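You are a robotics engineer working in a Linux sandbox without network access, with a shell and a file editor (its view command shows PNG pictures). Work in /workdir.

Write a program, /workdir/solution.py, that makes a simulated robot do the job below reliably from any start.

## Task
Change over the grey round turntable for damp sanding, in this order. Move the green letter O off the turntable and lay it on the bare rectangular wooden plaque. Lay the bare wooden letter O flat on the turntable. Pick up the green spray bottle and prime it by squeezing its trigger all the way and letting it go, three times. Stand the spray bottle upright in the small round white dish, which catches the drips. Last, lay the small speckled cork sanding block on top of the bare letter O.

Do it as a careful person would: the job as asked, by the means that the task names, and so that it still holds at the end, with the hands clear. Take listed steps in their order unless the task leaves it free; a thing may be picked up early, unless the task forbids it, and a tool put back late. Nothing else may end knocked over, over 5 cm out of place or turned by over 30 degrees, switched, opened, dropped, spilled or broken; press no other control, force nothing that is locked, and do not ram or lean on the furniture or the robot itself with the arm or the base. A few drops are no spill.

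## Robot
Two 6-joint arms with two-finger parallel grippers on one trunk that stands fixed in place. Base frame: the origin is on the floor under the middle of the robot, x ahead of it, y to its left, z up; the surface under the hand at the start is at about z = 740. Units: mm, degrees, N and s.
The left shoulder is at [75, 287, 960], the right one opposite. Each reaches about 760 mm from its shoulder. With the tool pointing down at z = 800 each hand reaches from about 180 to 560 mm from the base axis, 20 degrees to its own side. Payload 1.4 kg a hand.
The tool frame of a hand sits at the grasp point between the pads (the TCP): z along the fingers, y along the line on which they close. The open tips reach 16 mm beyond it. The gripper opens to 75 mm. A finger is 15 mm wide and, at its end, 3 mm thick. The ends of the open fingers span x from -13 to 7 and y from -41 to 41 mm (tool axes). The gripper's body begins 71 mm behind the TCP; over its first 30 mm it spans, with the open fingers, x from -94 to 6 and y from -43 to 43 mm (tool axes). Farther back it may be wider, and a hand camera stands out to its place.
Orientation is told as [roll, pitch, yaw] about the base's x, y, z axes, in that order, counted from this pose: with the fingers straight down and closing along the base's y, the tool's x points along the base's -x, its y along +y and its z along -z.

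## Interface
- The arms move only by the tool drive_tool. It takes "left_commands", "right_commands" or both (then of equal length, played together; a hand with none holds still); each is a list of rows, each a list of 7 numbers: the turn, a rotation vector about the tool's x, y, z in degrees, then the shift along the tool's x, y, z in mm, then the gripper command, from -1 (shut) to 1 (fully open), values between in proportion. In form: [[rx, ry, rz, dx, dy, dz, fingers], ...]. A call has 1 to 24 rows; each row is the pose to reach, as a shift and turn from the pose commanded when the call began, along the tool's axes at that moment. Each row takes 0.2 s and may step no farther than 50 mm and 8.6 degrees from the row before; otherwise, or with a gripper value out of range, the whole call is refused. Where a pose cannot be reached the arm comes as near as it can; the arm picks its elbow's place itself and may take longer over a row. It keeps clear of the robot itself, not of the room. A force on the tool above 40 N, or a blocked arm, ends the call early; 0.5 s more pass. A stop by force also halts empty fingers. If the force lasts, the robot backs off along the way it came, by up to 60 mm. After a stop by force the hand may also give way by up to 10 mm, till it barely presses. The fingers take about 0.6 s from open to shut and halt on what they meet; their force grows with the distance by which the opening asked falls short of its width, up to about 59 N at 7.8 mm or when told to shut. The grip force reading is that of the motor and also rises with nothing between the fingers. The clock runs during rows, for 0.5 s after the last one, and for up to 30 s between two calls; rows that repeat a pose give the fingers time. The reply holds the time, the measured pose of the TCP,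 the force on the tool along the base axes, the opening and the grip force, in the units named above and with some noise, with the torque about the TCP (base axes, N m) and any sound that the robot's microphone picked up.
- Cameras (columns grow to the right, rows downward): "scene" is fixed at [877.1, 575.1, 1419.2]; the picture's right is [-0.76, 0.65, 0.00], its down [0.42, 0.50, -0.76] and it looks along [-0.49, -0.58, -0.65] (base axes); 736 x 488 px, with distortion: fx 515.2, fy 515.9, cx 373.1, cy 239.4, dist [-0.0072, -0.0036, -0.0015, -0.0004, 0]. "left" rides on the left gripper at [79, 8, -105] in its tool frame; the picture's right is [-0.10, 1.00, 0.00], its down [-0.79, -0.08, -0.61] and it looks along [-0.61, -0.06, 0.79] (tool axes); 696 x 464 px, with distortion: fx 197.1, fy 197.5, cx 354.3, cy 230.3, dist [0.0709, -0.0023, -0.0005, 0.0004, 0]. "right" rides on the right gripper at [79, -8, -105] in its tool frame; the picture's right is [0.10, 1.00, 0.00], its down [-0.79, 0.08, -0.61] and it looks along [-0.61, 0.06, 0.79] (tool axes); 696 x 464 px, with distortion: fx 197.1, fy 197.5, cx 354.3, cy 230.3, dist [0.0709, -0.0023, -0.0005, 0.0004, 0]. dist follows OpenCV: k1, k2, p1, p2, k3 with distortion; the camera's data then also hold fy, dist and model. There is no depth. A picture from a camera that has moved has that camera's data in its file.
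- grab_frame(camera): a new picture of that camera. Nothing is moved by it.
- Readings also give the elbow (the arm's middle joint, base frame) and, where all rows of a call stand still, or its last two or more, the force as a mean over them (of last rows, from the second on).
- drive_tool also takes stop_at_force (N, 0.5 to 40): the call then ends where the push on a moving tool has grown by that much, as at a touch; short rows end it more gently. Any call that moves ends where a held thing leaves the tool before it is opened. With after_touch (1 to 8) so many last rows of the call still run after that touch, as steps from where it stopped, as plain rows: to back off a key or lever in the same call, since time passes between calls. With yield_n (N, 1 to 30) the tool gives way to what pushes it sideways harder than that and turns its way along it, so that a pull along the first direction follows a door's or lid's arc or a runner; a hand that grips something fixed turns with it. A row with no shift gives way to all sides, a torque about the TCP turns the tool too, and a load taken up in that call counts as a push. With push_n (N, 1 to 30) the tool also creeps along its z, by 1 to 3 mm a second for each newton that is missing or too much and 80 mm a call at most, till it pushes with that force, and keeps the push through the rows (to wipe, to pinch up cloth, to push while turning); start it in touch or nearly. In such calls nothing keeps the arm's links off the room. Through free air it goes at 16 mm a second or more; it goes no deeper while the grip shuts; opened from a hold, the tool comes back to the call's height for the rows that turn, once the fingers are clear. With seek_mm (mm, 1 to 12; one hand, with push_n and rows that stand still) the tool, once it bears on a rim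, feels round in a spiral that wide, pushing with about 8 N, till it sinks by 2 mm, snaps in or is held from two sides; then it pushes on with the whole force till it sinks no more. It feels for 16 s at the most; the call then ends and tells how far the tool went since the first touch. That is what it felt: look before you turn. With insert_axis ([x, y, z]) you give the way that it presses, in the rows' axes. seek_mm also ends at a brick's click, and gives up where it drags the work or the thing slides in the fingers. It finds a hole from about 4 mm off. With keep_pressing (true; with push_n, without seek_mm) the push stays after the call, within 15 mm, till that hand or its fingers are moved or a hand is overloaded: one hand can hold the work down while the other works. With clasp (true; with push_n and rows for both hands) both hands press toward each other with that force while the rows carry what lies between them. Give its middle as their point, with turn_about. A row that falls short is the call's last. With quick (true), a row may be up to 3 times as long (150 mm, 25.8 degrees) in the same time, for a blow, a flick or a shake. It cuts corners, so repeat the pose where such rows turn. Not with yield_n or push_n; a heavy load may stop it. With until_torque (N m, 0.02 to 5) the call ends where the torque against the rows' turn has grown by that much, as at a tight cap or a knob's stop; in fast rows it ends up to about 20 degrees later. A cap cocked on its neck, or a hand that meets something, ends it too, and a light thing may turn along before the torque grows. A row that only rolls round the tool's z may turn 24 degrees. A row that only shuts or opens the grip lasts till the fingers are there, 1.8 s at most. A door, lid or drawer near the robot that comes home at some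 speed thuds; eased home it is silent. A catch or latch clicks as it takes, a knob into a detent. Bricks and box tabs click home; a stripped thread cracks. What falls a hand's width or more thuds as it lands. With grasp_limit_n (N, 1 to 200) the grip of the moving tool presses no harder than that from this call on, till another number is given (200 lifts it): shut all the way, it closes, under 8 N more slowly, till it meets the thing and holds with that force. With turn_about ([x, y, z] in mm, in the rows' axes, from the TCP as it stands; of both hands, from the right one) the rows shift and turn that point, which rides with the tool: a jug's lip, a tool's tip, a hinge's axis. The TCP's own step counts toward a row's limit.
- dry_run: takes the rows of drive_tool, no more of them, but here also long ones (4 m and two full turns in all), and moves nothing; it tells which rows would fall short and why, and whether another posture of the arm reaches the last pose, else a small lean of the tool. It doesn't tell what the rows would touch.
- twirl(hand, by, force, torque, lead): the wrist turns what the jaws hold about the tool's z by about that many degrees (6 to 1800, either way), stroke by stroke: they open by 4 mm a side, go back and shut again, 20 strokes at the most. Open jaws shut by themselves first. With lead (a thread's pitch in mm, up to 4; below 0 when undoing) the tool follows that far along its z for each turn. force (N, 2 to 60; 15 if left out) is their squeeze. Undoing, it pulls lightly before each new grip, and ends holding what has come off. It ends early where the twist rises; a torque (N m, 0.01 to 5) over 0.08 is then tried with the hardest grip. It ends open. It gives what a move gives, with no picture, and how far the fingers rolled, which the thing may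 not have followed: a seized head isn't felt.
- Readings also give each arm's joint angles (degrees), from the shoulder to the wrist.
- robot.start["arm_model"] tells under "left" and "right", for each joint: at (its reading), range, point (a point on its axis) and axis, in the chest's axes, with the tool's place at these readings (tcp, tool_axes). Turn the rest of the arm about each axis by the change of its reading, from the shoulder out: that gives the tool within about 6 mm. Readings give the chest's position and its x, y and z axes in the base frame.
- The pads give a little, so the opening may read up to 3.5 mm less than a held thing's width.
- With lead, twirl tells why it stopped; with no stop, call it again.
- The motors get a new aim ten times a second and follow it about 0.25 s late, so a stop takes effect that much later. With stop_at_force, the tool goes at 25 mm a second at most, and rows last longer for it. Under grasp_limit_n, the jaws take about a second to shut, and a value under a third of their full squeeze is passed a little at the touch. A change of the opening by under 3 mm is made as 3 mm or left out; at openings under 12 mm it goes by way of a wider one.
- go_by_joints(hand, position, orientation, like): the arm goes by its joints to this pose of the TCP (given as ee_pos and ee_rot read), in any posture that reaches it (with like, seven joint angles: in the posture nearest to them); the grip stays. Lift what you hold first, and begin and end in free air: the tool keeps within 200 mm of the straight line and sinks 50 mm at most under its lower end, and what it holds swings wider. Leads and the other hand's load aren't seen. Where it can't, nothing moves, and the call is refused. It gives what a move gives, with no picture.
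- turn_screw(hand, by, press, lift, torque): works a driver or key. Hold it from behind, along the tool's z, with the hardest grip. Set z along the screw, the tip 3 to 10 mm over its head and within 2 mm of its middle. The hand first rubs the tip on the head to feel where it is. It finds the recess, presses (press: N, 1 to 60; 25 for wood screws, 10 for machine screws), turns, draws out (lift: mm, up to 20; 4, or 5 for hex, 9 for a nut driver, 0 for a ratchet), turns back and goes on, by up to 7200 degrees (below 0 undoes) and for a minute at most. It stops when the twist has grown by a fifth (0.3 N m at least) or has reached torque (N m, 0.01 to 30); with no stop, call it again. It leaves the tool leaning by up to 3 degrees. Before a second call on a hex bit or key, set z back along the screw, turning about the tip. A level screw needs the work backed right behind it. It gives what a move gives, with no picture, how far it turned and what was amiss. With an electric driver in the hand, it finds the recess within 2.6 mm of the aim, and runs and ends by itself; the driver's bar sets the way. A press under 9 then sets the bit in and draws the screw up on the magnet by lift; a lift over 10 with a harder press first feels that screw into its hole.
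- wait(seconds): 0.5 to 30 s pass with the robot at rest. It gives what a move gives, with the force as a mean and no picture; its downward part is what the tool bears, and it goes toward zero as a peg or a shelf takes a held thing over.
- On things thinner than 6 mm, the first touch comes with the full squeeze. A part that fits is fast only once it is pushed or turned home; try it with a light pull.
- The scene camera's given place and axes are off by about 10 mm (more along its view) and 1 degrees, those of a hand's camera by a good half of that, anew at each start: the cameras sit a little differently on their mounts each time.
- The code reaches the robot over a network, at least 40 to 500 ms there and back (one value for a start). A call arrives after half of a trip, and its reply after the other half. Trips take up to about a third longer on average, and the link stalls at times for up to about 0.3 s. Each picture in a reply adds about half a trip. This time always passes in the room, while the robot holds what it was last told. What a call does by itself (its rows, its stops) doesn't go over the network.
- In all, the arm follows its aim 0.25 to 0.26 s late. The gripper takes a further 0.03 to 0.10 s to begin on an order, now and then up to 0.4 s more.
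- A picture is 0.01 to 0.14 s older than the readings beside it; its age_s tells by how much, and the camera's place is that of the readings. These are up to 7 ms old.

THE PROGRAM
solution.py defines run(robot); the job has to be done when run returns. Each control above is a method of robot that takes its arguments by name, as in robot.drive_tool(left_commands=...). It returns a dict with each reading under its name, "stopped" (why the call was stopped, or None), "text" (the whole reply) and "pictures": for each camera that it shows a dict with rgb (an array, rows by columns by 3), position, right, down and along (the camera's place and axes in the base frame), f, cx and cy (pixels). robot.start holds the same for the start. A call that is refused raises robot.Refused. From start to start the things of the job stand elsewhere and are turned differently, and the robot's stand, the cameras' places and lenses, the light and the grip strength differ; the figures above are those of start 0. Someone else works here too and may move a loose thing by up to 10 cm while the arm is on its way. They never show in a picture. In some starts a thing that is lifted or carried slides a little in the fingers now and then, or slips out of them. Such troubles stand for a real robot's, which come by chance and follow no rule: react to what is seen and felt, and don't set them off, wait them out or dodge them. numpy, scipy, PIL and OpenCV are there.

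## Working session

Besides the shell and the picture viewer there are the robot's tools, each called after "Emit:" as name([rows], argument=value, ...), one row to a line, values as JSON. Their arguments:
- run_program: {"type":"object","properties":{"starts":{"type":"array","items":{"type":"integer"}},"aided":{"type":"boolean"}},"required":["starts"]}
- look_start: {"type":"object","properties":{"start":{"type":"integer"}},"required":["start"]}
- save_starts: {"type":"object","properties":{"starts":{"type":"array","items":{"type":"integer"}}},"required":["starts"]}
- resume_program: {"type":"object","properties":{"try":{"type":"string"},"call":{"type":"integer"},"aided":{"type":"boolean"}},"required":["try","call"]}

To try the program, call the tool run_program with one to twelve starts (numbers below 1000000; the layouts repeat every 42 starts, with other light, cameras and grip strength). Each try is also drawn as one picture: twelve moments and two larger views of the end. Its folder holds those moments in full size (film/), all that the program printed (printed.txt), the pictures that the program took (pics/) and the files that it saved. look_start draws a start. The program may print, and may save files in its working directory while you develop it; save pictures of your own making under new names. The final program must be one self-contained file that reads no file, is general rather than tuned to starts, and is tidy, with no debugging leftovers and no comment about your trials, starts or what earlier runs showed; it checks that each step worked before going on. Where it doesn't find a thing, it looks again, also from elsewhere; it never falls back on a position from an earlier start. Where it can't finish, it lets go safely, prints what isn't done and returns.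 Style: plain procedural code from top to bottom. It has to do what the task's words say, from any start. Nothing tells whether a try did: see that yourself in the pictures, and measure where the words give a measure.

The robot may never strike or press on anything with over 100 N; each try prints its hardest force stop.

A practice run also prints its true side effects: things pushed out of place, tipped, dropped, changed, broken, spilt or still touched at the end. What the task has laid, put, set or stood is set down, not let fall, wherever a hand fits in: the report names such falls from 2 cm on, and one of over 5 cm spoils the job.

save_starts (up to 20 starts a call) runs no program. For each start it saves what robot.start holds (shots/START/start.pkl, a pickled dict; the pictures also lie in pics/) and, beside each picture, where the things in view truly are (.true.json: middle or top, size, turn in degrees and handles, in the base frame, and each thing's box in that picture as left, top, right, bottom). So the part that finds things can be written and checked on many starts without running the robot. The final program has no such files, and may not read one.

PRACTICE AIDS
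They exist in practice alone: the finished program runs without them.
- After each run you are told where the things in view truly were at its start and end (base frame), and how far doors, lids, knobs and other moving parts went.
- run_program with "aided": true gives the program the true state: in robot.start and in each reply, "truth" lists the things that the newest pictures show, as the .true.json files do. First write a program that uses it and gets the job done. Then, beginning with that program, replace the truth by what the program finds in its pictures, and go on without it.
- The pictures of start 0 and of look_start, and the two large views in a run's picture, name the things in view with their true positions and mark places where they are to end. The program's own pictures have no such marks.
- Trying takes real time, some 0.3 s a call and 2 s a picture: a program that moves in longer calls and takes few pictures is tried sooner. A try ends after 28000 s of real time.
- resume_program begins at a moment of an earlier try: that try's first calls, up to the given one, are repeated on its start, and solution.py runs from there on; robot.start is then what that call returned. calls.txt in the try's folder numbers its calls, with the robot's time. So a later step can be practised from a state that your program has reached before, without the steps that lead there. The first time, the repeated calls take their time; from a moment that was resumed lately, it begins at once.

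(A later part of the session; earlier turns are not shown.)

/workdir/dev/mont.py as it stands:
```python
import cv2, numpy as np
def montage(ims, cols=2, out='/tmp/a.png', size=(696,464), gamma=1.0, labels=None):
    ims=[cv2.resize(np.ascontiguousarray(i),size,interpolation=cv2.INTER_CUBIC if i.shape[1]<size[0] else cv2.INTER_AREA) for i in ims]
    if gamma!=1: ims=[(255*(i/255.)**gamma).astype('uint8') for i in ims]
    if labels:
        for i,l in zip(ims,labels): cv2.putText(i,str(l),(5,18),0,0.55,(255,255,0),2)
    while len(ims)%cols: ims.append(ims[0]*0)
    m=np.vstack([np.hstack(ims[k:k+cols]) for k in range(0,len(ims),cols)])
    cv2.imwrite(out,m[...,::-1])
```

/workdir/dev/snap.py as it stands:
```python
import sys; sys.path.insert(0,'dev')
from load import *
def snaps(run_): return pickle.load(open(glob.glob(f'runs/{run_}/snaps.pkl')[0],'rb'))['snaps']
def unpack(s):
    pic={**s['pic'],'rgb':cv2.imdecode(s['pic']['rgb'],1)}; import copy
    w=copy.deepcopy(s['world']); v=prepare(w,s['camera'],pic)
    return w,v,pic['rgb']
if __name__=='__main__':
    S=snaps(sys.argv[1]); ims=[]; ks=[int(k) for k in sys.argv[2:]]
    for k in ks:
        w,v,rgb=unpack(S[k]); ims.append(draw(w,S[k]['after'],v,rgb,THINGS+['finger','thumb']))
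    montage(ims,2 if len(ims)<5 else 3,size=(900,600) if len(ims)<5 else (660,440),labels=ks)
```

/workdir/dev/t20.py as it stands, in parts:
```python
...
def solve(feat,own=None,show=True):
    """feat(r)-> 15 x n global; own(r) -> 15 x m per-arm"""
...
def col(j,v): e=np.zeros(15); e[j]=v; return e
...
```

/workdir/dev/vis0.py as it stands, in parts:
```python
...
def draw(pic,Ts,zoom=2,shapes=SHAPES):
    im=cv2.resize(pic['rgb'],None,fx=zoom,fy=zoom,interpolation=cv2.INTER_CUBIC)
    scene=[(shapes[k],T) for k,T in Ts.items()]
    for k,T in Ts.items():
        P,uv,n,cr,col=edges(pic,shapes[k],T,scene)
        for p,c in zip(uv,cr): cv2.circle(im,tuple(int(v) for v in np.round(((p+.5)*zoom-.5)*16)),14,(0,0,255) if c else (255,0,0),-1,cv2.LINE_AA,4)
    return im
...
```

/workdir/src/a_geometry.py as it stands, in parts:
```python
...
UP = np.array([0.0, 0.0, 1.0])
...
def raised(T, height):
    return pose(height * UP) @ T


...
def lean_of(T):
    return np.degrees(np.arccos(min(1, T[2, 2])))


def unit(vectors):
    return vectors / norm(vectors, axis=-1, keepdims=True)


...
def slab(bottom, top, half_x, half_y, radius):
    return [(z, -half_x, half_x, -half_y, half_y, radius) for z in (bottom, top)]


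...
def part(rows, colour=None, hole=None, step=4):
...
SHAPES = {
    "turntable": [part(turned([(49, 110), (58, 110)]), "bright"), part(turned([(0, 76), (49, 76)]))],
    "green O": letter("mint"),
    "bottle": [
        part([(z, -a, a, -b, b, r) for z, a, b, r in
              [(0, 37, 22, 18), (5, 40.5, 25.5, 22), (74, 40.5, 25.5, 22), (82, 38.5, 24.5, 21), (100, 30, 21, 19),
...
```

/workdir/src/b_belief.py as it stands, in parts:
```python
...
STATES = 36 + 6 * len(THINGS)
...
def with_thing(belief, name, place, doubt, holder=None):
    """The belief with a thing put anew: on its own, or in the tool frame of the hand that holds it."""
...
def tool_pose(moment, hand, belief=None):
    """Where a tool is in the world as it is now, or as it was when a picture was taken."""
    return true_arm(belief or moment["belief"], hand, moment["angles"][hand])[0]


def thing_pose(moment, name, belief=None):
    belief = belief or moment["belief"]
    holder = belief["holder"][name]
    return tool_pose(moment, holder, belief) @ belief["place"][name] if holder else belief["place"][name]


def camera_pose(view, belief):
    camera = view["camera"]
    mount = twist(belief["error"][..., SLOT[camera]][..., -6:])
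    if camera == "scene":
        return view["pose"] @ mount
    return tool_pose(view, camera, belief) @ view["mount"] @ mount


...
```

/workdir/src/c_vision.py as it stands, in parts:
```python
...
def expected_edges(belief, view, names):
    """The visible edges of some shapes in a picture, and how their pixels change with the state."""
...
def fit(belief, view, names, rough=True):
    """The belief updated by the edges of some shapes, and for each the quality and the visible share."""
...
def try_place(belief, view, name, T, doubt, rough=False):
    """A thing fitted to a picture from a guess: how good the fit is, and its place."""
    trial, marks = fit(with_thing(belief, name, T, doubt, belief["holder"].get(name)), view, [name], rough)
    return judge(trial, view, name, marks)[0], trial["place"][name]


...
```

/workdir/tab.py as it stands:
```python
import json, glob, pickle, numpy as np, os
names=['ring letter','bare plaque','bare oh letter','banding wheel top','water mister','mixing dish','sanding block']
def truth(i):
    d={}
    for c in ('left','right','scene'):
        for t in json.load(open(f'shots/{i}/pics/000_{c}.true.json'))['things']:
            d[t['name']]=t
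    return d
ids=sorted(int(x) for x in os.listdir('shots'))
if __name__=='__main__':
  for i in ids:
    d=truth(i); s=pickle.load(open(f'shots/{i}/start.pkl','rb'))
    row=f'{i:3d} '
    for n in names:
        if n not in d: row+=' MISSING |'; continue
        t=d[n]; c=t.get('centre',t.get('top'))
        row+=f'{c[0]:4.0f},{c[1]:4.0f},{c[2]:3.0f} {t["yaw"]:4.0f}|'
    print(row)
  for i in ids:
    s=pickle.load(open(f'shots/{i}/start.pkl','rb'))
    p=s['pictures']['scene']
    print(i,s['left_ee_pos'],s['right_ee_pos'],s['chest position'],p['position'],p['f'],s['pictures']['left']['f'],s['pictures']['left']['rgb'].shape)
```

```bash
cd /workdir; cat > /tmp/r.py <<'E'
import sys; sys.path.insert(0,'/workdir/dev')
from t20 import *
import t20
JJ={}
for r in R:
    if r['run'] not in JJ: JJ[r['run']]=pickle.load(open(f"runs/{r['run']}/snaps.pkl",'rb'))['joints']
    J=[j for j in JJ[r['run']] if j[1]==r['hand'] and j[0]<=r['call']]
    if J and np.abs(J[-1][3]-r['q']).max()<1.5:
        r['lead']=J[-1][4]-r['q']
        # play model
        st=np.zeros(6)
        for j in J: st=np.clip(st+(j[3]-j[2])/0.7,-1,1)
        r['dq']=st
    else: r['lead']=np.zeros(6); r['dq']=np.zeros(6)
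f1=lambda r:np.array([col(1,r['t']['hand'][1]),col(2,r['t']['hand'][2]),col(3,r['t']['hand'][3]),col(4,r['t']['hand'][4])]).T
solve(f1)
solve(lambda r:np.c_[f1(r),np.diag(np.r_[r['dq'],np.zeros(9)])[:,:6]])
solve(lambda r:np.c_[f1(r),np.diag(np.r_[np.tanh(r['lead']/0.2),np.zeros(9)])[:,:6]])
own=lambda r:np.diag(np.r_[0.3*r['dq'],np.zeros(9)])[:,:6]
c,X=solve(f1,own); x=np.array(list(X.values())); print(x.mean(0)[15:]*.3,x.std(0)[15:]*.3)
own=lambda r:np.array([col(j,0.5*f(np.radians(k*r['q'][j]))) for j in range(6) for k in (1,2) for f in (np.sin,np.cos)]).T
c,X=solve(f1,own); x=np.array(list(X.values())); print(x.std(0)[15:].reshape(6,4)*.5)
solve(f1)
for r in sorted(R,key=lambda r:-r['m'])[:45]: print(r['run'],r['k'],r['hand'][0],np.round(r['q']),'m %.0f'%r['m'],np.round(r['e'],1),r['held'],list(r['marks'])[:3])
E
python /tmp/r.py | sed -e 's/  */ /g' -e 's/np.str_//g' | cut -c1-170
```

```text
mahal med 2.32 p90 4.44 p99 18.53 
 coef [-1.25 0.44 -3.73 -5.91] 
 sd [0.05 0.13 0.21 0.43]
mahal med 2.10 p90 4.29 p99 18.26 
 coef [-1.13 0.42 -3.67 -5.58 -0.1 -0.03 -0.02 -0.01 -0.02 -0.01] 
 sd [0.05 0.13 0.21 0.46 0. 0. 0. 0.01 0.01 0.01]
mahal med 2.02 p90 4.29 p99 18.47 
 coef [-1.09 0.43 -3.69 -5.34 -0.16 -0.04 -0.03 -0.02 -0.06 -0.04] 
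 sd [0.05 0.13 0.21 0.44 0.01 0. 0. 0.01 0.01 0.01]
mahal med 2.02 p90 4.18 p99 17.89 
 coef [-1.1 0.41 -3.75 -5.81] 
 sd [0.05 0.14 0.22 0.48]
[-0.08 -0.04 -0.02 -0.01 -0.02 0. ] [0.07 0.06 0.07 0.06 0.1 0.06]
mahal med 1.93 p90 3.79 p99 16.78 
 coef [-0.48 -0.3 -4.5 -7.71] 
 sd [0.19 0.32 0.51 1.77]
[[0.18 0.09 0.2 0.23]
 [0.23 0.15 0.21 0.2 ]
 [0.1 0.22 0.2 0.18]
 [0.14 0.09 0.2 0.13]
 [0.1 0.17 0.23 0.32]
 [0.2 0.15 0.19 0.22]]
mahal med 2.32 p90 4.44 p99 18.53 
 coef [-1.25 0.44 -3.73 -5.91] 
 sd [0.05 0.13 0.21 0.43]
029_start79 37 r [25. 75. 30. 28. 88. -1.] m 29 [-1.8 3.7 -2.9 4.1 3.7 -1.7] green O [('turntable'), ('dish')]
029_start46 36 l [ 36. 61. 57. 47. 140. 75.] m 29 [-11.3 0.5 -2.8 5.7 0.4 0.4] green O [('plaque')]
029_start79 40 r [25. 81. 21. 30. 89. -0.] m 28 [-5.5 -2.5 -3.2 2.9 3.8 -1.8] None [('turntable'), ('plaque'), ('dish')]
033_start457 65 r [25. 78. 23. 32. 87. -2.] m 27 [-3.1 3.1 -2.4 4.2 1.8 -1.4] None [('turntable'), ('plaque'), ('dish')]
029_start79 36 r [12. 38. 96. -4. 89. 4.] m 27 [-1.5 9.6 7.5 1.9 3.5 -3.9] green O [('turntable'), ('dish')]
030_start121 32 r [25. 80. 22. 30. 90. 1.] m 25 [ -5.4 -14.2 -12.6 0.5 2.5 -2.2] green O [('dish')]
030_start121 29 r [25. 75. 29. 29. 88. -1.] m 25 [-4.1 0.6 4. 3.8 3.7 -1. ] green O [('dish')]
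033_start457 56 r [12. 38. 95. -4. 89. 4.] m 24 [ 1.9 8.1 12.6 2.3 2.9 -3.1] green O [('turntable'), ('dish')]
030_start55 26 l [-27. 61. 54. 41. 67. -39.] m 24 [-9.5 2.2 1.5 3.5 0.2 2.1] green O [('turntable')]
030_start121 28 r [12. 38. 95. -4. 88. 2.] m 22 [ 8.8 14.1 10.9 3.7 2.3 -2.7] green O [('dish')]
030_start121 31 r [25. 78. 28. 27. 89. 0.] m 21 [-9.4 -8.5 -8.5 0.5 0.2 -3.8] green O [('dish')]
033_start84 29 r [ 11. 49. 59. 53. 61. -54.] m 20 [-7. 17.1 -8.6 3. -0.6 -0.2] bare O [('block'), ('turntable')]
027_start32 63 l [20. 49. 75. 32. 99. 29.] m 19 [ 10.2 -19.4 6.5 -0.6 2.7 2.3] bare O [('turntable')]
033_start84 31 r [ 11. 50. 64. 48. 60. -56.] m 19 [-6. 10.8 -9.5 2.1 -0.6 -0.1] bare O [('block'), ('turntable')]
030_start121 27 r [12. 40. 96. -8. 88. 2.] m 19 [-3.5 2.6 -0.5 2.7 1.7 -0.9] None [('dish')]
029_start79 35 r [12. 40. 96. -9. 89. 3.] m 18 [-3.4 6.6 0.5 2.9 1.5 -1.3] None [('dish')]
030_start84 59 r [ 12. 49. 66. 45. 61. -53.] m 18 [-5.9 10.7 -8.8 2.1 -0.6 -0.1] bare O [('block'), ('turntable')]
029_start46 43 r [ 26. 16. 127. 2. 113. 33.] m 17 [-0.2 1.3 2.7 0.9 0.7 -2.1] None [('bare O'), ('dish')]
029_start79 71 r [ 38. 34. 109. 13. 131. 54.] m 17 [ -2.1 -39.6 -11.8 -6.8 -0.8 0.4] block [('green O')]
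033_start439 38 r [ 2. 12. 132. 18. 58. -60.] m 17 [-3.9 4.5 4. 2. 0.7 2.1] None [('bare O'), ('dish')]
029_start46 45 r [ 26. 18. 128. -1. 113. 33.] m 16 [-5.2 -2.2 12. -0.2 0.7 -2.5] bare O [('dish')]
029_start44 20 r [ 26. 14. 129. 16. 81. -19.] m 16 [-0.4 4.9 -0.5 2.3 0.6 -0.2] green O [('bare O'), ('dish')]
029_start46 27 r [ 13. 57. 53. 39. 66. -39.] m 16 [-4.6 5.4 1.5 2.5 1.7 1.1] None [('turntable'), ('dish')]
029_start58 65 r [ 5. 6. 157. -29. 54. -28.] m 16 [-3.8 1. 10.5 1.7 -0.4 -2.1] block [('dish')]
029_start44 23 r [ 26. 14. 129. 14. 81. -18.] m 15 [-1.4 5.9 1.1 2.1 0.4 0.3] None [('green O'), ('bare O'), ('dish')]
033_start433 48 l [ 28. 13. 133. 13. 81. -22.] m 15 [-12.5 -16.2 8.7 -1.6 1.6 1.8] bare O [('turntable')]
029_start42 48 r [ 63. 59. 60. 43. 144. 68.] m 14 [ 6.5 -2.3 5.2 0.1 -2.9 -0.9] None [('green O'), ('plaque')]
029_start44 34 r [ 14. 14. 132. 6. 105. 22.] m 14 [ 2.3 -0.2 3.1 0.3 -0.3 -1.8] None [('bare O'), ('dish')]
030_start55 32 l [ 29. 13. 133. 14. 82. -21.] m 13 [-14.6 -14.2 7.6 -1.2 2.1 1.6] bare O [('turntable')]
029_start42 64 r [ 7. 23. 117. 41. 64. -88.] m 13 [15.1 -7.2 -8.8 -1.2 -0.6 0.1] bare O [('green O'), ('turntable')]
027_start40 35 l [28. 45. 81. 39. 89. 3.] m 13 [-14.7 -9.8 3.2 -0.4 2. 2. ] bare O [('turntable')]
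033_start426 31 r [ 21. 63. 50. 22. 101. 11.] m 12 [-2.2 -9.9 -2.8 -1.9 -0.3 -1.7] bare O [('turntable')]
033_start439 40 r [ 2. 14. 134. 15. 58. -59.] m 12 [ 6.4 -13.9 -4.4 -0.8 -0.2 -1. ] bare O [('turntable')]
033_start431 19 l [44. 62. 52. 8. 89. 1.] m 12 [-2.1 -7.4 -8.2 -1.3 0.1 -0.3] green O [('turntable')]
033_start433 42 l [-17. 57. 56. 63. 115. 63.] m 11 [-2.4 -3.5 -8.4 0.6 0.4 -0.3] green O [('plaque')]
029_start45 63 l [ 46. 45. 77. 44. 62. -63.] m 11 [-16.3 -10.8 -7.2 -1.2 1.3 1. ] block [('turntable')]
033_start433 30 r [ 39. -36. 126. 57. 90. 0.] m 11 [10.1 18.3 -3.1 1.9 -0.9 -1. ] None [('bare O'), ('plaque')]
033_start433 11 r [ 39. -36. 126. 57. 90. 0.] m 11 [10.1 18.4 -3.2 1.9 -0.9 -1. ] None [('bare O'), ('plaque')]
029_start45 65 l [ 46. 48. 78. 40. 62. -63.] m 11 [-17.9 -12.4 -7. -1.1 1.5 1. ] block [('turntable')]
033_start457 60 r [24. 72. 43. 8. 90. 3.] m 11 [ 5.6 4.8 -5.4 0.5 0.6 -5. ] green O [('plaque')]
029_start45 27 l [45. 61. 55. 2. 89. 1.] m 11 [ -1. -5.5 -10.4 -1.3 0.6 -1. ] green O [('turntable')]
029_start71 28 l [ 36. 62. 55. 1. 59. -17.] m 10 [ 0.4 -2.1 -10.3 -0.2 0.3 -0.2] green O [('turntable')]
030_start121 33 r [26. 82. 18. 31. 90. 1.] m 9 [-4.4 -3. -7. 1.7 2.2 -1.8] None [('turntable')]
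027_start32 89 l [-12. 18. 134. 38. 78. 38.] m 9 [-3.8 6.7 -0.4 2.1 1. 0.4] None [('block'), ('turntable')]
029_start58 42 r [ 23. 59. 58. 12. 107. 19.] m 9 [ 0.5 -4.9 -6.8 -1.3 1.1 -2. ] bare O [('turntable')]
```

```bash
cd /workdir; cat > /tmp/r.py <<'E'
import sys; sys.path.insert(0,'/workdir/dev')
from snap import *
# close views of the block on the table: free fit, relative to the filter's prior
rows=[]
for p in sorted(glob.glob('runs/03[0345]*/snaps.pkl')):
    run_=p.split('/')[1]; S=snaps(run_)
    for k,s in enumerate(S):
        if s['camera']!='scene' and s['wanted']==['block'] and not s['world']['belief']['holder']['block'] and 'block' not in s['world']['touched']:
            s['world'].setdefault('dropped',set()); w,v,rgb=unpack(s); b=w['belief']; T0=b['place']['block']
            b={**b,'cov':np.eye(STATES)*1e-6}
            q0=try_place(b,v,'block',T0,[.1]*6,False)[0]
            q,T=max((try_place(b,v,'block',raised(T0,dz),[8,8,6,2,2,4],True) for dz in (0,5)),key=lambda x:x[0])
            t=tool_pose(w,s['camera']); fw=unit(t[:3,2]*[1,1,0]); d=T[:3,3]-T0[:3,3]
            print(run_[4:],k,s['camera'][0],'tilt %.0f'%np.degrees(np.arccos(-t[2,2])),np.round(v['angles'][s['camera']]),'q %.2f>%.2f'%(q0,q),'along %.1f side %.1f up %.1f'%(d@fw,d@np.cross(UP,fw),d[2]),'lean %.1f'%lean_of(T))
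            break
E
python /tmp/r.py | sed -e 's/  */ /g'
```

```text
start100 54 r tilt 52 [ 5. 1. 157. -22. 54. -28.] q 0.29>0.60 along 0.9 side -1.6 up -3.2 lean 0.4
start118 52 r tilt 36 [ 54. 17. 129. -2. 92. 1.] q 0.44>0.57 along 2.6 side 0.6 up -0.4 lean 1.0
start121 65 r tilt 47 [ 38. 32. 110. 13. 129. 53.] q 0.55>0.66 along 3.6 side -0.5 up -0.4 lean 0.1
start42 58 r tilt 36 [ 40. 37. 93. 57. 55. -101.] q 0.37>0.70 along 2.3 side 0.5 up -2.1 lean 0.5
start55 61 l tilt 36 [ -1. 0. 150. -0. 79. -22.] q 0.34>0.72 along 1.0 side -1.3 up -2.2 lean 0.5
start84 82 r tilt 36 [ 41. 38. 92. 58. 56. -100.] q 0.28>0.68 along 2.6 side 1.7 up -1.7 lean 0.6
start426 52 r tilt 53 [ 32. 30. 117. -14. 94. 5.] q 0.18>0.62 along 4.7 side 2.9 up -1.7 lean 0.2
start431 53 r tilt 36 [ 47. 20. 123. 7. 67. -33.] q 0.47>0.59 along 5.1 side 0.6 up -1.1 lean 0.7
start432 56 l tilt 42 [ -6. 6. 146. -12. 99. 13.] q 0.18>0.72 along 5.0 side -3.1 up -2.5 lean 1.2
start433 89 l tilt 36 [ -2. 1. 149. 0. 77. -23.] q 0.08>0.61 along 0.9 side -3.2 up -1.1 lean 1.3
start439 72 r tilt 35 [ 48. 21. 122. 1. 80. -13.] q 0.40>0.54 along 3.3 side -0.5 up 0.6 lean 0.8
start446 81 l tilt 15 [-13. 4. 138. 32. 102. 67.] q 0.35>0.54 along 0.9 side 0.2 up -2.9 lean 0.9
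start450 52 r tilt 36 [ 38. 33. 101. 25. 120. 57.] q 0.14>0.63 along 4.0 side -5.5 up -0.0 lean 1.2
start453 52 l tilt 14 [ 4. 6. 136. 24. 95. 18.] q 0.42>0.57 along -0.2 side 0.5 up -1.6 lean 0.8
start457 97 r tilt 46 [ 38. 32. 109. 14. 130. 52.] q 0.31>0.72 along 3.4 side 1.0 up 0.4 lean 0.9
start84 59 r tilt 35 [ 41. 37. 93. 57. 56. -99.] q 0.42>0.67 along 1.2 side 1.2 up -1.7 lean 0.4
start1008 83 r tilt 36 [ 41. 37. 93. 58. 56. -100.] q 0.40>0.69 along 1.1 side 1.4 up -1.2 lean 0.2
start1009 53 l tilt 52 [ 53. 33. 112. -6. 58. -33.] q 0.30>0.64 along 11.4 side -2.4 up 6.1 lean 1.4
start1010 69 l tilt 1 [ 43. 30. 104. 46. 89. 63.] q 0.16>0.56 along 3.7 side 0.3 up -0.7 lean 0.9
start1011 63 l tilt 36 [ 27. 46. 79. 24. 64. -36.] q 0.14>0.55 along 4.5 side -2.5 up -1.0 lean 0.7
start1013 72 r tilt 36 [ 53. 29. 105. 42. 128. 84.] q 0.41>0.67 along 6.8 side 0.8 up 0.3 lean 0.7
start1014 53 r tilt 52 [ 32. 30. 118. -15. 94. 5.] q 0.27>0.62 along 5.1 side 1.9 up -1.4 lean 0.3
start1015 53 r tilt 36 [ 22. 24. 117. 5. 73. -28.] q 0.12>0.57 along 2.8 side 4.5 up -2.0 lean 1.0
start1016 57 l tilt 47 [ 44. 23. 122. 9. 132. 58.] q 0.17>0.54 along 3.7 side -3.4 up -0.0 lean 0.7
start1017 61 r tilt 35 [ 33. 4. 146. -8. 89. -0.] q 0.16>0.55 along 2.6 side 1.7 up 0.7 lean 1.3
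start1018 79 r tilt 42 [ 47. 47. 77. 45. 131. 78.] q 0.33>0.70 along 2.1 side -1.1 up -0.5 lean 0.7
start1019 62 r tilt 35 [ 48. 20. 122. 9. 67. -35.] q 0.35>0.56 along 4.3 side -0.6 up -1.9 lean 0.6
start1009 64 l tilt 52 [ 51. 32. 114. -7. 57. -35.] q 0.17>0.64 along 8.3 side -0.6 up 5.6 lean 1.1
start1012 89 r tilt 42 [ 51. 28. 115. -9. 100. 9.] q 0.35>0.54 along 6.4 side -0.5 up -0.2 lean 0.9
```

```bash
cd /workdir; cat > /tmp/r.py <<'E'
import sys; sys.path.insert(0,'/workdir/dev')
from snap import *
S=snaps('035_start1009'); ims=[]
for k in (63,64,66,67):
    s=S[k]; things=s['truth']['things'] if isinstance(s['truth'],dict) else s['truth']
    print([t for t in things if 'block' in t['name']])
    w,v,rgb=unpack(s)
    print(s['pic'].get('age_s'), v['pose'][:3,3], camera_pose(v,s['after'])[:3,3])
    if k==63: continue
    im=draw(w,s['after'],v,rgb,['block','finger','thumb'],3); ims.append(im[100:1100,600:1600])
montage(ims,3,size=(660,660),labels=[64,66,67])
E
python /tmp/r.py
```

```text
[{'name': 'sanding block', 'centre': [293.0, -114.0, 755.0], 'size': [110.0, 62.0, 30.0], 'yaw': 82.0, 'tilt': 0, 'foot_top_z': [740.0, 770.0]}]
0.032 [1044.3  -66.8 1541.3] [1061.1  -71.4 1528.7]
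[{'name': 'sanding block', 'centre': [293.0, -114.0, 755.0], 'size': [110.0, 62.0, 30.0], 'yaw': 82.0, 'tilt': 0, 'foot_top_z': [740.0, 770.0]}]
0.039 [323.8  21.1 827.5] [315.8  22.5 819.1]
[{'name': 'sanding block', 'centre': [288.0, -113.0, 804.0], 'size': [110.0, 62.0, 30.0], 'yaw': 82.0, 'tilt': 0, 'foot_top_z': [789.0, 820.0]}]
0.024 [318.3  11.2 820. ] [310.2  12.6 811.2]
[{'name': 'sanding block', 'centre': [635.0, 7.0, 906.0], 'size': [110.0, 62.0, 30.0], 'yaw': 168.0, 'tilt': 2, 'foot_top_z': [889.0, 923.0]}]
0.039 [506.3  40.6 916.5] [501.   42.  907.1]
```

View /tmp/a.png

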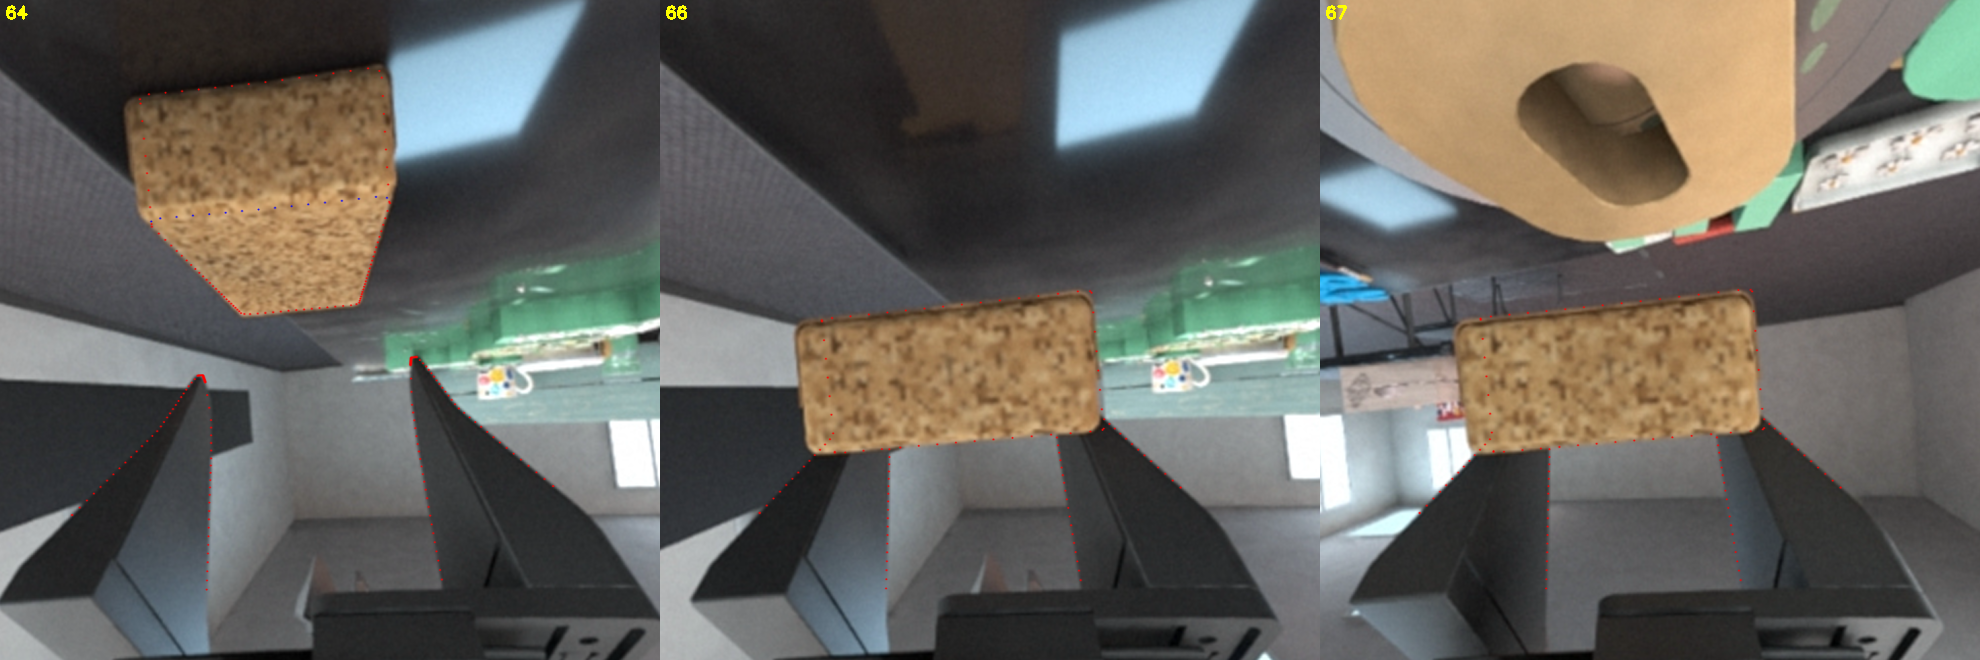

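```bash
cd /workdir; cat > dev/t21.py <<'E'
import os; os.environ['OMP_NUM_THREADS']=os.environ['OPENBLAS_NUM_THREADS']='1'
import sys; sys.path.insert(0,'/workdir/dev')
from snap import *
import load
cv2.setNumThreads(1)
V=[]
for p in sorted(glob.glob('runs/03[0345]*/snaps.pkl')):
    run_=p.split('/')[1]; S=snaps(run_); n=0
    for k,s in enumerate(S):
        if s['camera']!='scene' and s['wanted']==['block'] and n<3:
            n+=1
            if (len(V)+n)%2 and '1009' not in run_: continue
            s['world'].setdefault('dropped',set()); w,v,rgb=unpack(s); b=s['after']
            v['colours']={c:v['colours'][c] for c in('cork',)}
            b={**b,'cov':np.eye(STATES)*1e-6,'place':{'block':b['place']['block']},'holder':{'block':b['holder']['block']}}
            V.append((run_,k,b,v))
print(len(V))
def score(rows):
    SHAPES['block']=[part(rows,'cork')]
    out=[]
    for run_,k,b,v in V:
        T0=b['place']['block']
        f,m=fit(with_thing(b,'block',T0,[6,6,4,1.5,1.5,3],b['holder']['block']),v,['block'])
        if 'block' in m:
            d=thing_pose(v,'block',f)[:3,3]-thing_pose(v,'block',b)[:3,3]; t=tool_pose(v,v['camera'],b); fw=unit(t[:3,2]*[1,1,0])
            out.append((m['block'][0],d@fw,d[2]))
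    return np.mean(out,0)
def shape(z0,z1,hx,hy,r,bev):
    if not bev: return slab(z0,z1,hx,hy,r)
    return slab(z0,z1-bev,hx,hy,r)+slab(0,z1,hx-bev,hy-bev,r)[1:]
if __name__=='__main__':
    from multiprocessing import Pool
    C=eval(sys.argv[1])
    with Pool(2) as p:
        for c,r in zip(C,p.map(score,[shape(*c) for c in C],1)): print(c,'q %.3f along %.1f up %.1f'%tuple(r))
E
time python dev/t21.py "[(0,30,55,31,4,0),(0,30,55,31,1,0),(0,29,55,31,1,0),(0,28,55,31,1,0),(0,27,55,31,1,0),(0,28,55,31,3,0),(0,28,53,31,1,0),(0,28,57,31,1,0),(0,29,53,31,1,0),(0,29,55,31,2.5,0)]"; python - <<'E'
import sys; sys.path.insert(0,'/workdir/dev')
from snap import *
S=snaps('035_start1009'); ims=[]
w,v,rgb=unpack(S[66]); ims.append(cv2.resize(rgb[170:290,250:450],None,fx=5,fy=5,interpolation=cv2.INTER_CUBIC))
for run_ in ('034_start1010','033_start446','034_start1013'):
    S=snaps(run_); ks=[k for k,s in enumerate(S) if s['camera']!='scene' and s['wanted']==['block']]
    w,v,rgb=unpack(S[ks[1]]); e=expected_edges(S[ks[1]]['after'],v,['block']); c=e['pixel'].mean(0).astype(int)
    y=max(0,c[1]-75); x=max(0,c[0]-125); ims.append(cv2.resize(rgb[y:y+150,x:x+250],None,fx=4,fy=4,interpolation=cv2.INTER_CUBIC))
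montage(ims,2,size=(800,480),labels=[0,1,2,3])
E
```

```text
62
(0, 30, 55, 31, 4, 0) q 0.561 along 1.3 up 0.0
(0, 30, 55, 31, 1, 0) q 0.580 along 1.3 up -0.0
(0, 29, 55, 31, 1, 0) q 0.579 along 0.4 up 1.0
(0, 28, 55, 31, 1, 0) q 0.587 along -0.5 up 2.0
(0, 27, 55, 31, 1, 0) q 0.601 along -1.3 up 3.0
(0, 28, 55, 31, 3, 0) q 0.577 along -0.5 up 2.0
(0, 28, 53, 31, 1, 0) q 0.573 along -1.9 up 2.3
(0, 28, 57, 31, 1, 0) q 0.587 along 0.9 up 1.7
(0, 29, 53, 31, 1, 0) q 0.570 along -0.9 up 1.3
(0, 29, 55, 31, 2.5, 0) q 0.577 along 0.4 up 1.0
real	0m22.688s
user	0m36.721s
sys	0m0.889s
```

View /tmp/a.png

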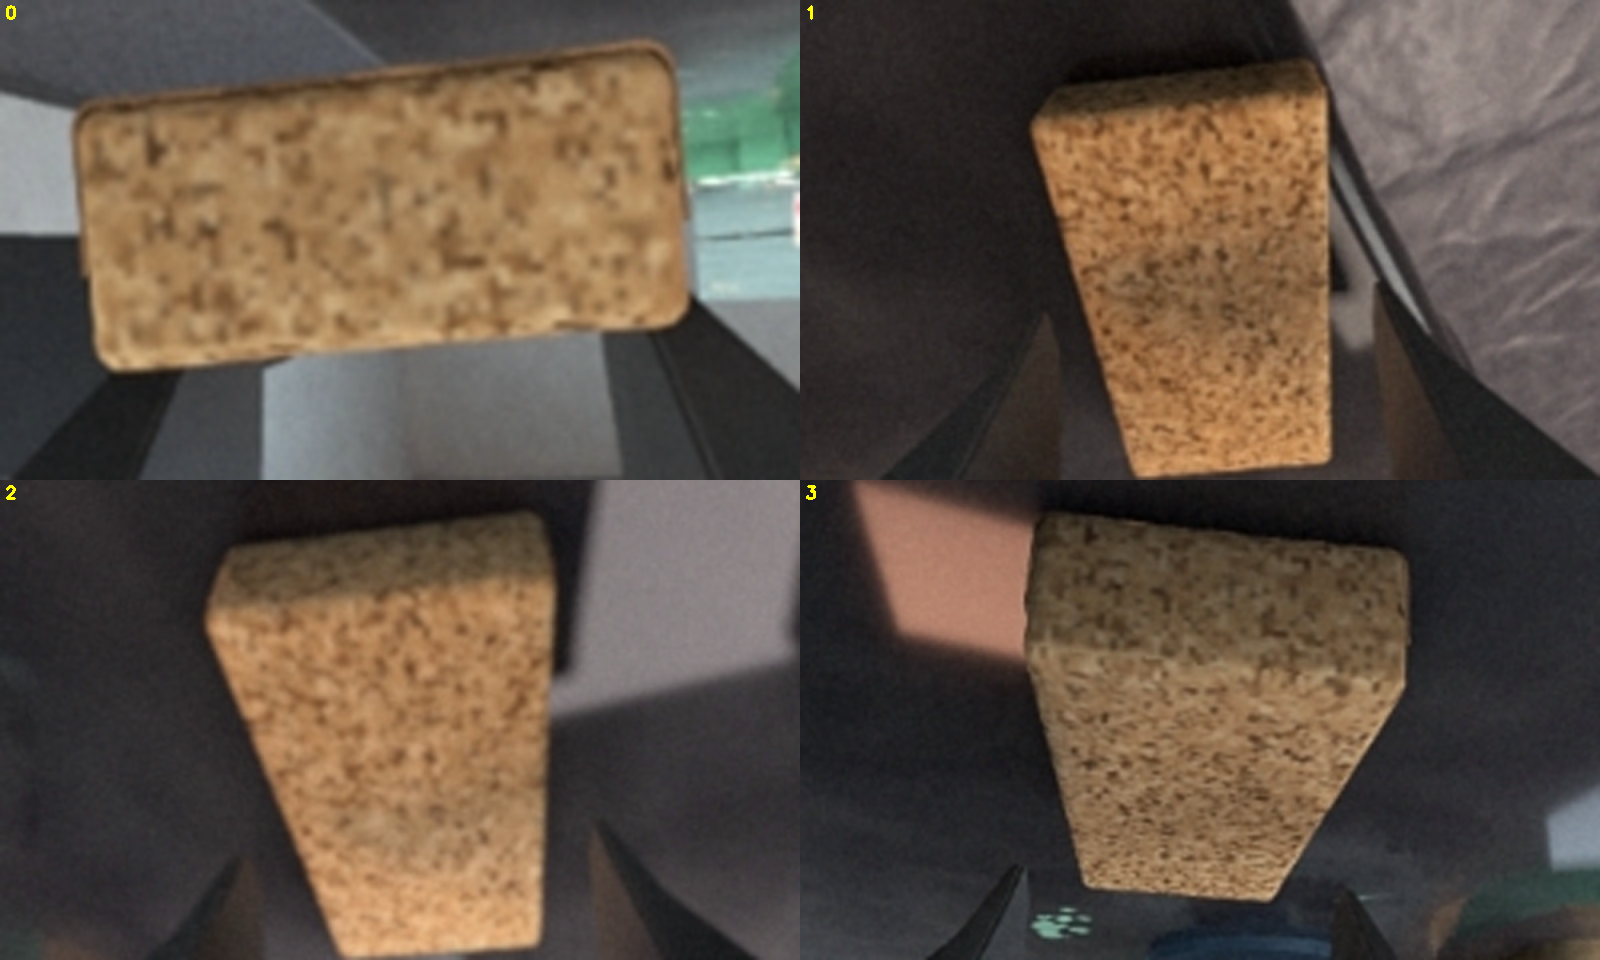

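```bash
cd /workdir; python - <<'E'
s=open('dev/t21.py').read()
s=s.replace('''def shape(z0,z1,hx,hy,r,bev):
    if not bev: return slab(z0,z1,hx,hy,r)
    return slab(z0,z1-bev,hx,hy,r)+slab(0,z1,hx-bev,hy-bev,r)[1:]''','''def shape(z0,z1,hx,hy,r,bx,by,tx,ty):
    row=lambda z,a,b:(z,-a,a,-b,b,r)
    return [row(z0,hx-bx,hy-by),row(z0+4,hx,hy),row(z1-4,hx,hy),row(z1,hx-tx,hy-ty)]''')
open('dev/t21.py','w').write(s)
E
time python dev/t21.py "[(z0,z1,hx,31,.5,bx,by,tx,ty) for z0,z1 in ((0,26),(0,27),(0,28),(0,30)) for hx in (55,57) for bx,by,tx,ty in ((0,0,0,0),(0,1,0,1),(0,1,0,2),(0,0,2,1),(2,1,2,1))]"
```

```text
62
(0, 26, 55, 31, 0.5, 0, 0, 0, 0) q 0.604 along -1.9 up 3.9
(0, 26, 55, 31, 0.5, 0, 1, 0, 1) q 0.613 along -3.2 up 5.0
(0, 26, 55, 31, 0.5, 0, 1, 0, 2) q 0.538 along -4.0 up 5.7
(0, 26, 55, 31, 0.5, 0, 0, 2, 1) q 0.607 along -3.0 up 5.3
(0, 26, 55, 31, 0.5, 2, 1, 2, 1) q 0.595 along -4.2 up 5.2
(0, 26, 57, 31, 0.5, 0, 0, 0, 0) q 0.607 along -0.5 up 3.6
(0, 26, 57, 31, 0.5, 0, 1, 0, 1) q 0.594 along -1.7 up 4.6
(0, 26, 57, 31, 0.5, 0, 1, 0, 2) q 0.509 along -2.5 up 5.1
(0, 26, 57, 31, 0.5, 0, 0, 2, 1) q 0.597 along -1.6 up 4.9
(0, 26, 57, 31, 0.5, 2, 1, 2, 1) q 0.591 along -2.8 up 5.0
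(0, 27, 55, 31, 0.5, 0, 0, 0, 0) q 0.602 along -1.2 up 3.0
(0, 27, 55, 31, 0.5, 0, 1, 0, 1) q 0.620 along -2.7 up 4.1
(0, 27, 55, 31, 0.5, 0, 1, 0, 2) q 0.555 along -3.6 up 4.8
(0, 27, 55, 31, 0.5, 0, 0, 2, 1) q 0.616 along -2.5 up 4.3
(0, 27, 55, 31, 0.5, 2, 1, 2, 1) q 0.611 along -3.7 up 4.3
(0, 27, 57, 31, 0.5, 0, 0, 0, 0) q 0.601 along 0.2 up 2.7
(0, 27, 57, 31, 0.5, 0, 1, 0, 1) q 0.597 along -1.2 up 3.7
(0, 27, 57, 31, 0.5, 0, 1, 0, 2) q 0.525 along -2.0 up 4.2
(0, 27, 57, 31, 0.5, 0, 0, 2, 1) q 0.605 along -1.1 up 3.9
(0, 27, 57, 31, 0.5, 2, 1, 2, 1) q 0.606 along -2.3 up 4.0
(0, 28, 55, 31, 0.5, 0, 0, 0, 0) q 0.593 along -0.5 up 2.0
(0, 28, 55, 31, 0.5, 0, 1, 0, 1) q 0.612 along -1.9 up 3.1
(0, 28, 55, 31, 0.5, 0, 1, 0, 2) q 0.559 along -2.9 up 3.8
(0, 28, 55, 31, 0.5, 0, 0, 2, 1) q 0.611 along -1.9 up 3.3
(0, 28, 55, 31, 0.5, 2, 1, 2, 1) q 0.619 along -3.1 up 3.3
(0, 28, 57, 31, 0.5, 0, 0, 0, 0) q 0.591 along 0.9 up 1.7
(0, 28, 57, 31, 0.5, 0, 1, 0, 1) q 0.593 along -0.5 up 2.8
(0, 28, 57, 31, 0.5, 0, 1, 0, 2) q 0.529 along -1.3 up 3.4
(0, 28, 57, 31, 0.5, 0, 0, 2, 1) q 0.597 along -0.4 up 3.0
(0, 28, 57, 31, 0.5, 2, 1, 2, 1) q 0.613 along -1.6 up 3.0
(0, 30, 55, 31, 0.5, 0, 0, 0, 0) q 0.579 along 1.3 up -0.0
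(0, 30, 55, 31, 0.5, 0, 1, 0, 1) q 0.593 along -0.3 up 1.2
(0, 30, 55, 31, 0.5, 0, 1, 0, 2) q 0.533 along -1.4 up 2.0
(0, 30, 55, 31, 0.5, 0, 0, 2, 1) q 0.591 along -0.1 up 1.3
(0, 30, 55, 31, 0.5, 2, 1, 2, 1) q 0.619 along -1.7 up 1.4
(0, 30, 57, 31, 0.5, 0, 0, 0, 0) q 0.575 along 2.6 up -0.3
(0, 30, 57, 31, 0.5, 0, 1, 0, 1) q 0.566 along 1.2 up 0.9
(0, 30, 57, 31, 0.5, 0, 1, 0, 2) q 0.507 along 0.2 up 1.6
(0, 30, 57, 31, 0.5, 0, 0, 2, 1) q 0.575 along 1.2 up 1.1
(0, 30, 57, 31, 0.5, 2, 1, 2, 1) q 0.611 along -0.2 up 1.1
real	1m14.267s
user	2m16.195s
sys	0m0.726s
```

```bash
cd /workdir; cp dev/t21.py dev/t22.py; python - <<'E'
s=open('dev/t22.py').read()
s=s.replace("and n<3:","and n<1:").replace("            if (len(V)+n)%2 and '1009' not in run_: continue\n","").replace("b=s['after']","b=s['world']['belief']")
s=s.replace("return np.mean(out,0)","return (*np.mean(out,0),*np.std(out,0)[1:],*out[[x[0] for x in V].index('034_start1009')])").replace("'q %.3f along %.1f up %.1f'","'q %.3f along %.1f up %.1f sd %.1f %.1f | 1009: %.2f %.1f %.1f'")
open('dev/t22.py','w').write(s)
E
python dev/t22.py "[(0,30,55,31,4,0,0,0,0)]+[(z0,z1,55,31,.5,bx,by,tx,ty) for z0,z1 in ((0,27),(0,28),(0,29),(0,30)) for bx,by,tx,ty in ((0,0,0,0),(0,1,0,1),(1,1,1,1),(2,1,2,1),(3,1,1,1))]"
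```

```text
29
(0, 30, 55, 31, 4, 0, 0, 0, 0) q 0.616 along 3.6 up -0.6 sd 2.4 2.0 | 1009: 0.64 11.3 6.2
(0, 27, 55, 31, 0.5, 0, 0, 0, 0) q 0.656 along 2.2 up 2.3 sd 1.9 2.1 | 1009: 0.66 8.4 9.1
(0, 27, 55, 31, 0.5, 0, 1, 0, 1) q 0.654 along 0.3 up 4.2 sd 1.9 2.0 | 1009: 0.69 6.5 10.4
(0, 27, 55, 31, 0.5, 1, 1, 1, 1) q 0.657 along -0.2 up 4.5 sd 1.9 1.9 | 1009: 0.70 5.8 10.4
(0, 27, 55, 31, 0.5, 2, 1, 2, 1) q 0.650 along -0.8 up 4.7 sd 1.9 1.8 | 1009: 0.70 5.1 10.4
(0, 27, 55, 31, 0.5, 3, 1, 1, 1) q 0.652 along -1.1 up 4.5 sd 1.9 1.9 | 1009: 0.70 4.3 10.3
(0, 28, 55, 31, 0.5, 0, 0, 0, 0) q 0.651 along 2.6 up 1.3 sd 2.0 2.1 | 1009: 0.66 9.4 8.1
(0, 28, 55, 31, 0.5, 0, 1, 0, 1) q 0.638 along 0.7 up 3.2 sd 2.0 2.0 | 1009: 0.70 7.3 9.4
(0, 28, 55, 31, 0.5, 1, 1, 1, 1) q 0.639 along 0.3 up 3.5 sd 2.0 1.9 | 1009: 0.70 6.7 9.4
(0, 28, 55, 31, 0.5, 2, 1, 2, 1) q 0.624 along -0.3 up 3.7 sd 2.0 1.8 | 1009: 0.70 6.0 9.4
(0, 28, 55, 31, 0.5, 3, 1, 1, 1) q 0.612 along -0.9 up 3.5 sd 2.0 1.9 | 1009: 0.71 5.3 9.3
(0, 29, 55, 31, 0.5, 0, 0, 0, 0) q 0.642 along 3.2 up 0.3 sd 2.2 2.1 | 1009: 0.66 10.4 7.1
(0, 29, 55, 31, 0.5, 0, 1, 0, 1) q 0.640 along 1.1 up 2.2 sd 2.1 1.9 | 1009: 0.69 8.4 8.3
(0, 29, 55, 31, 0.5, 1, 1, 1, 1) q 0.654 along 0.7 up 2.5 sd 2.0 1.9 | 1009: 0.70 7.5 8.4
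(0, 29, 55, 31, 0.5, 2, 1, 2, 1) q 0.646 along 0.1 up 2.7 sd 2.0 1.8 | 1009: 0.72 6.8 8.5
(0, 29, 55, 31, 0.5, 3, 1, 1, 1) q 0.637 along -0.4 up 2.5 sd 2.0 1.9 | 1009: 0.71 5.9 8.4
(0, 30, 55, 31, 0.5, 0, 0, 0, 0) q 0.644 along 3.7 up -0.7 sd 2.4 2.1 | 1009: 0.66 11.4 6.1
(0, 30, 55, 31, 0.5, 0, 1, 0, 1) q 0.632 along 1.5 up 1.2 sd 2.3 1.9 | 1009: 0.67 9.3 7.3
(0, 30, 55, 31, 0.5, 1, 1, 1, 1) q 0.650 along 1.1 up 1.5 sd 2.1 1.9 | 1009: 0.68 8.5 7.4
(0, 30, 55, 31, 0.5, 2, 1, 2, 1) q 0.656 along 0.5 up 1.7 sd 2.1 1.8 | 1009: 0.70 7.6 7.5
(0, 30, 55, 31, 0.5, 3, 1, 1, 1) q 0.647 along 0.0 up 1.6 sd 2.1 1.9 | 1009: 0.71 6.8 7.4
```

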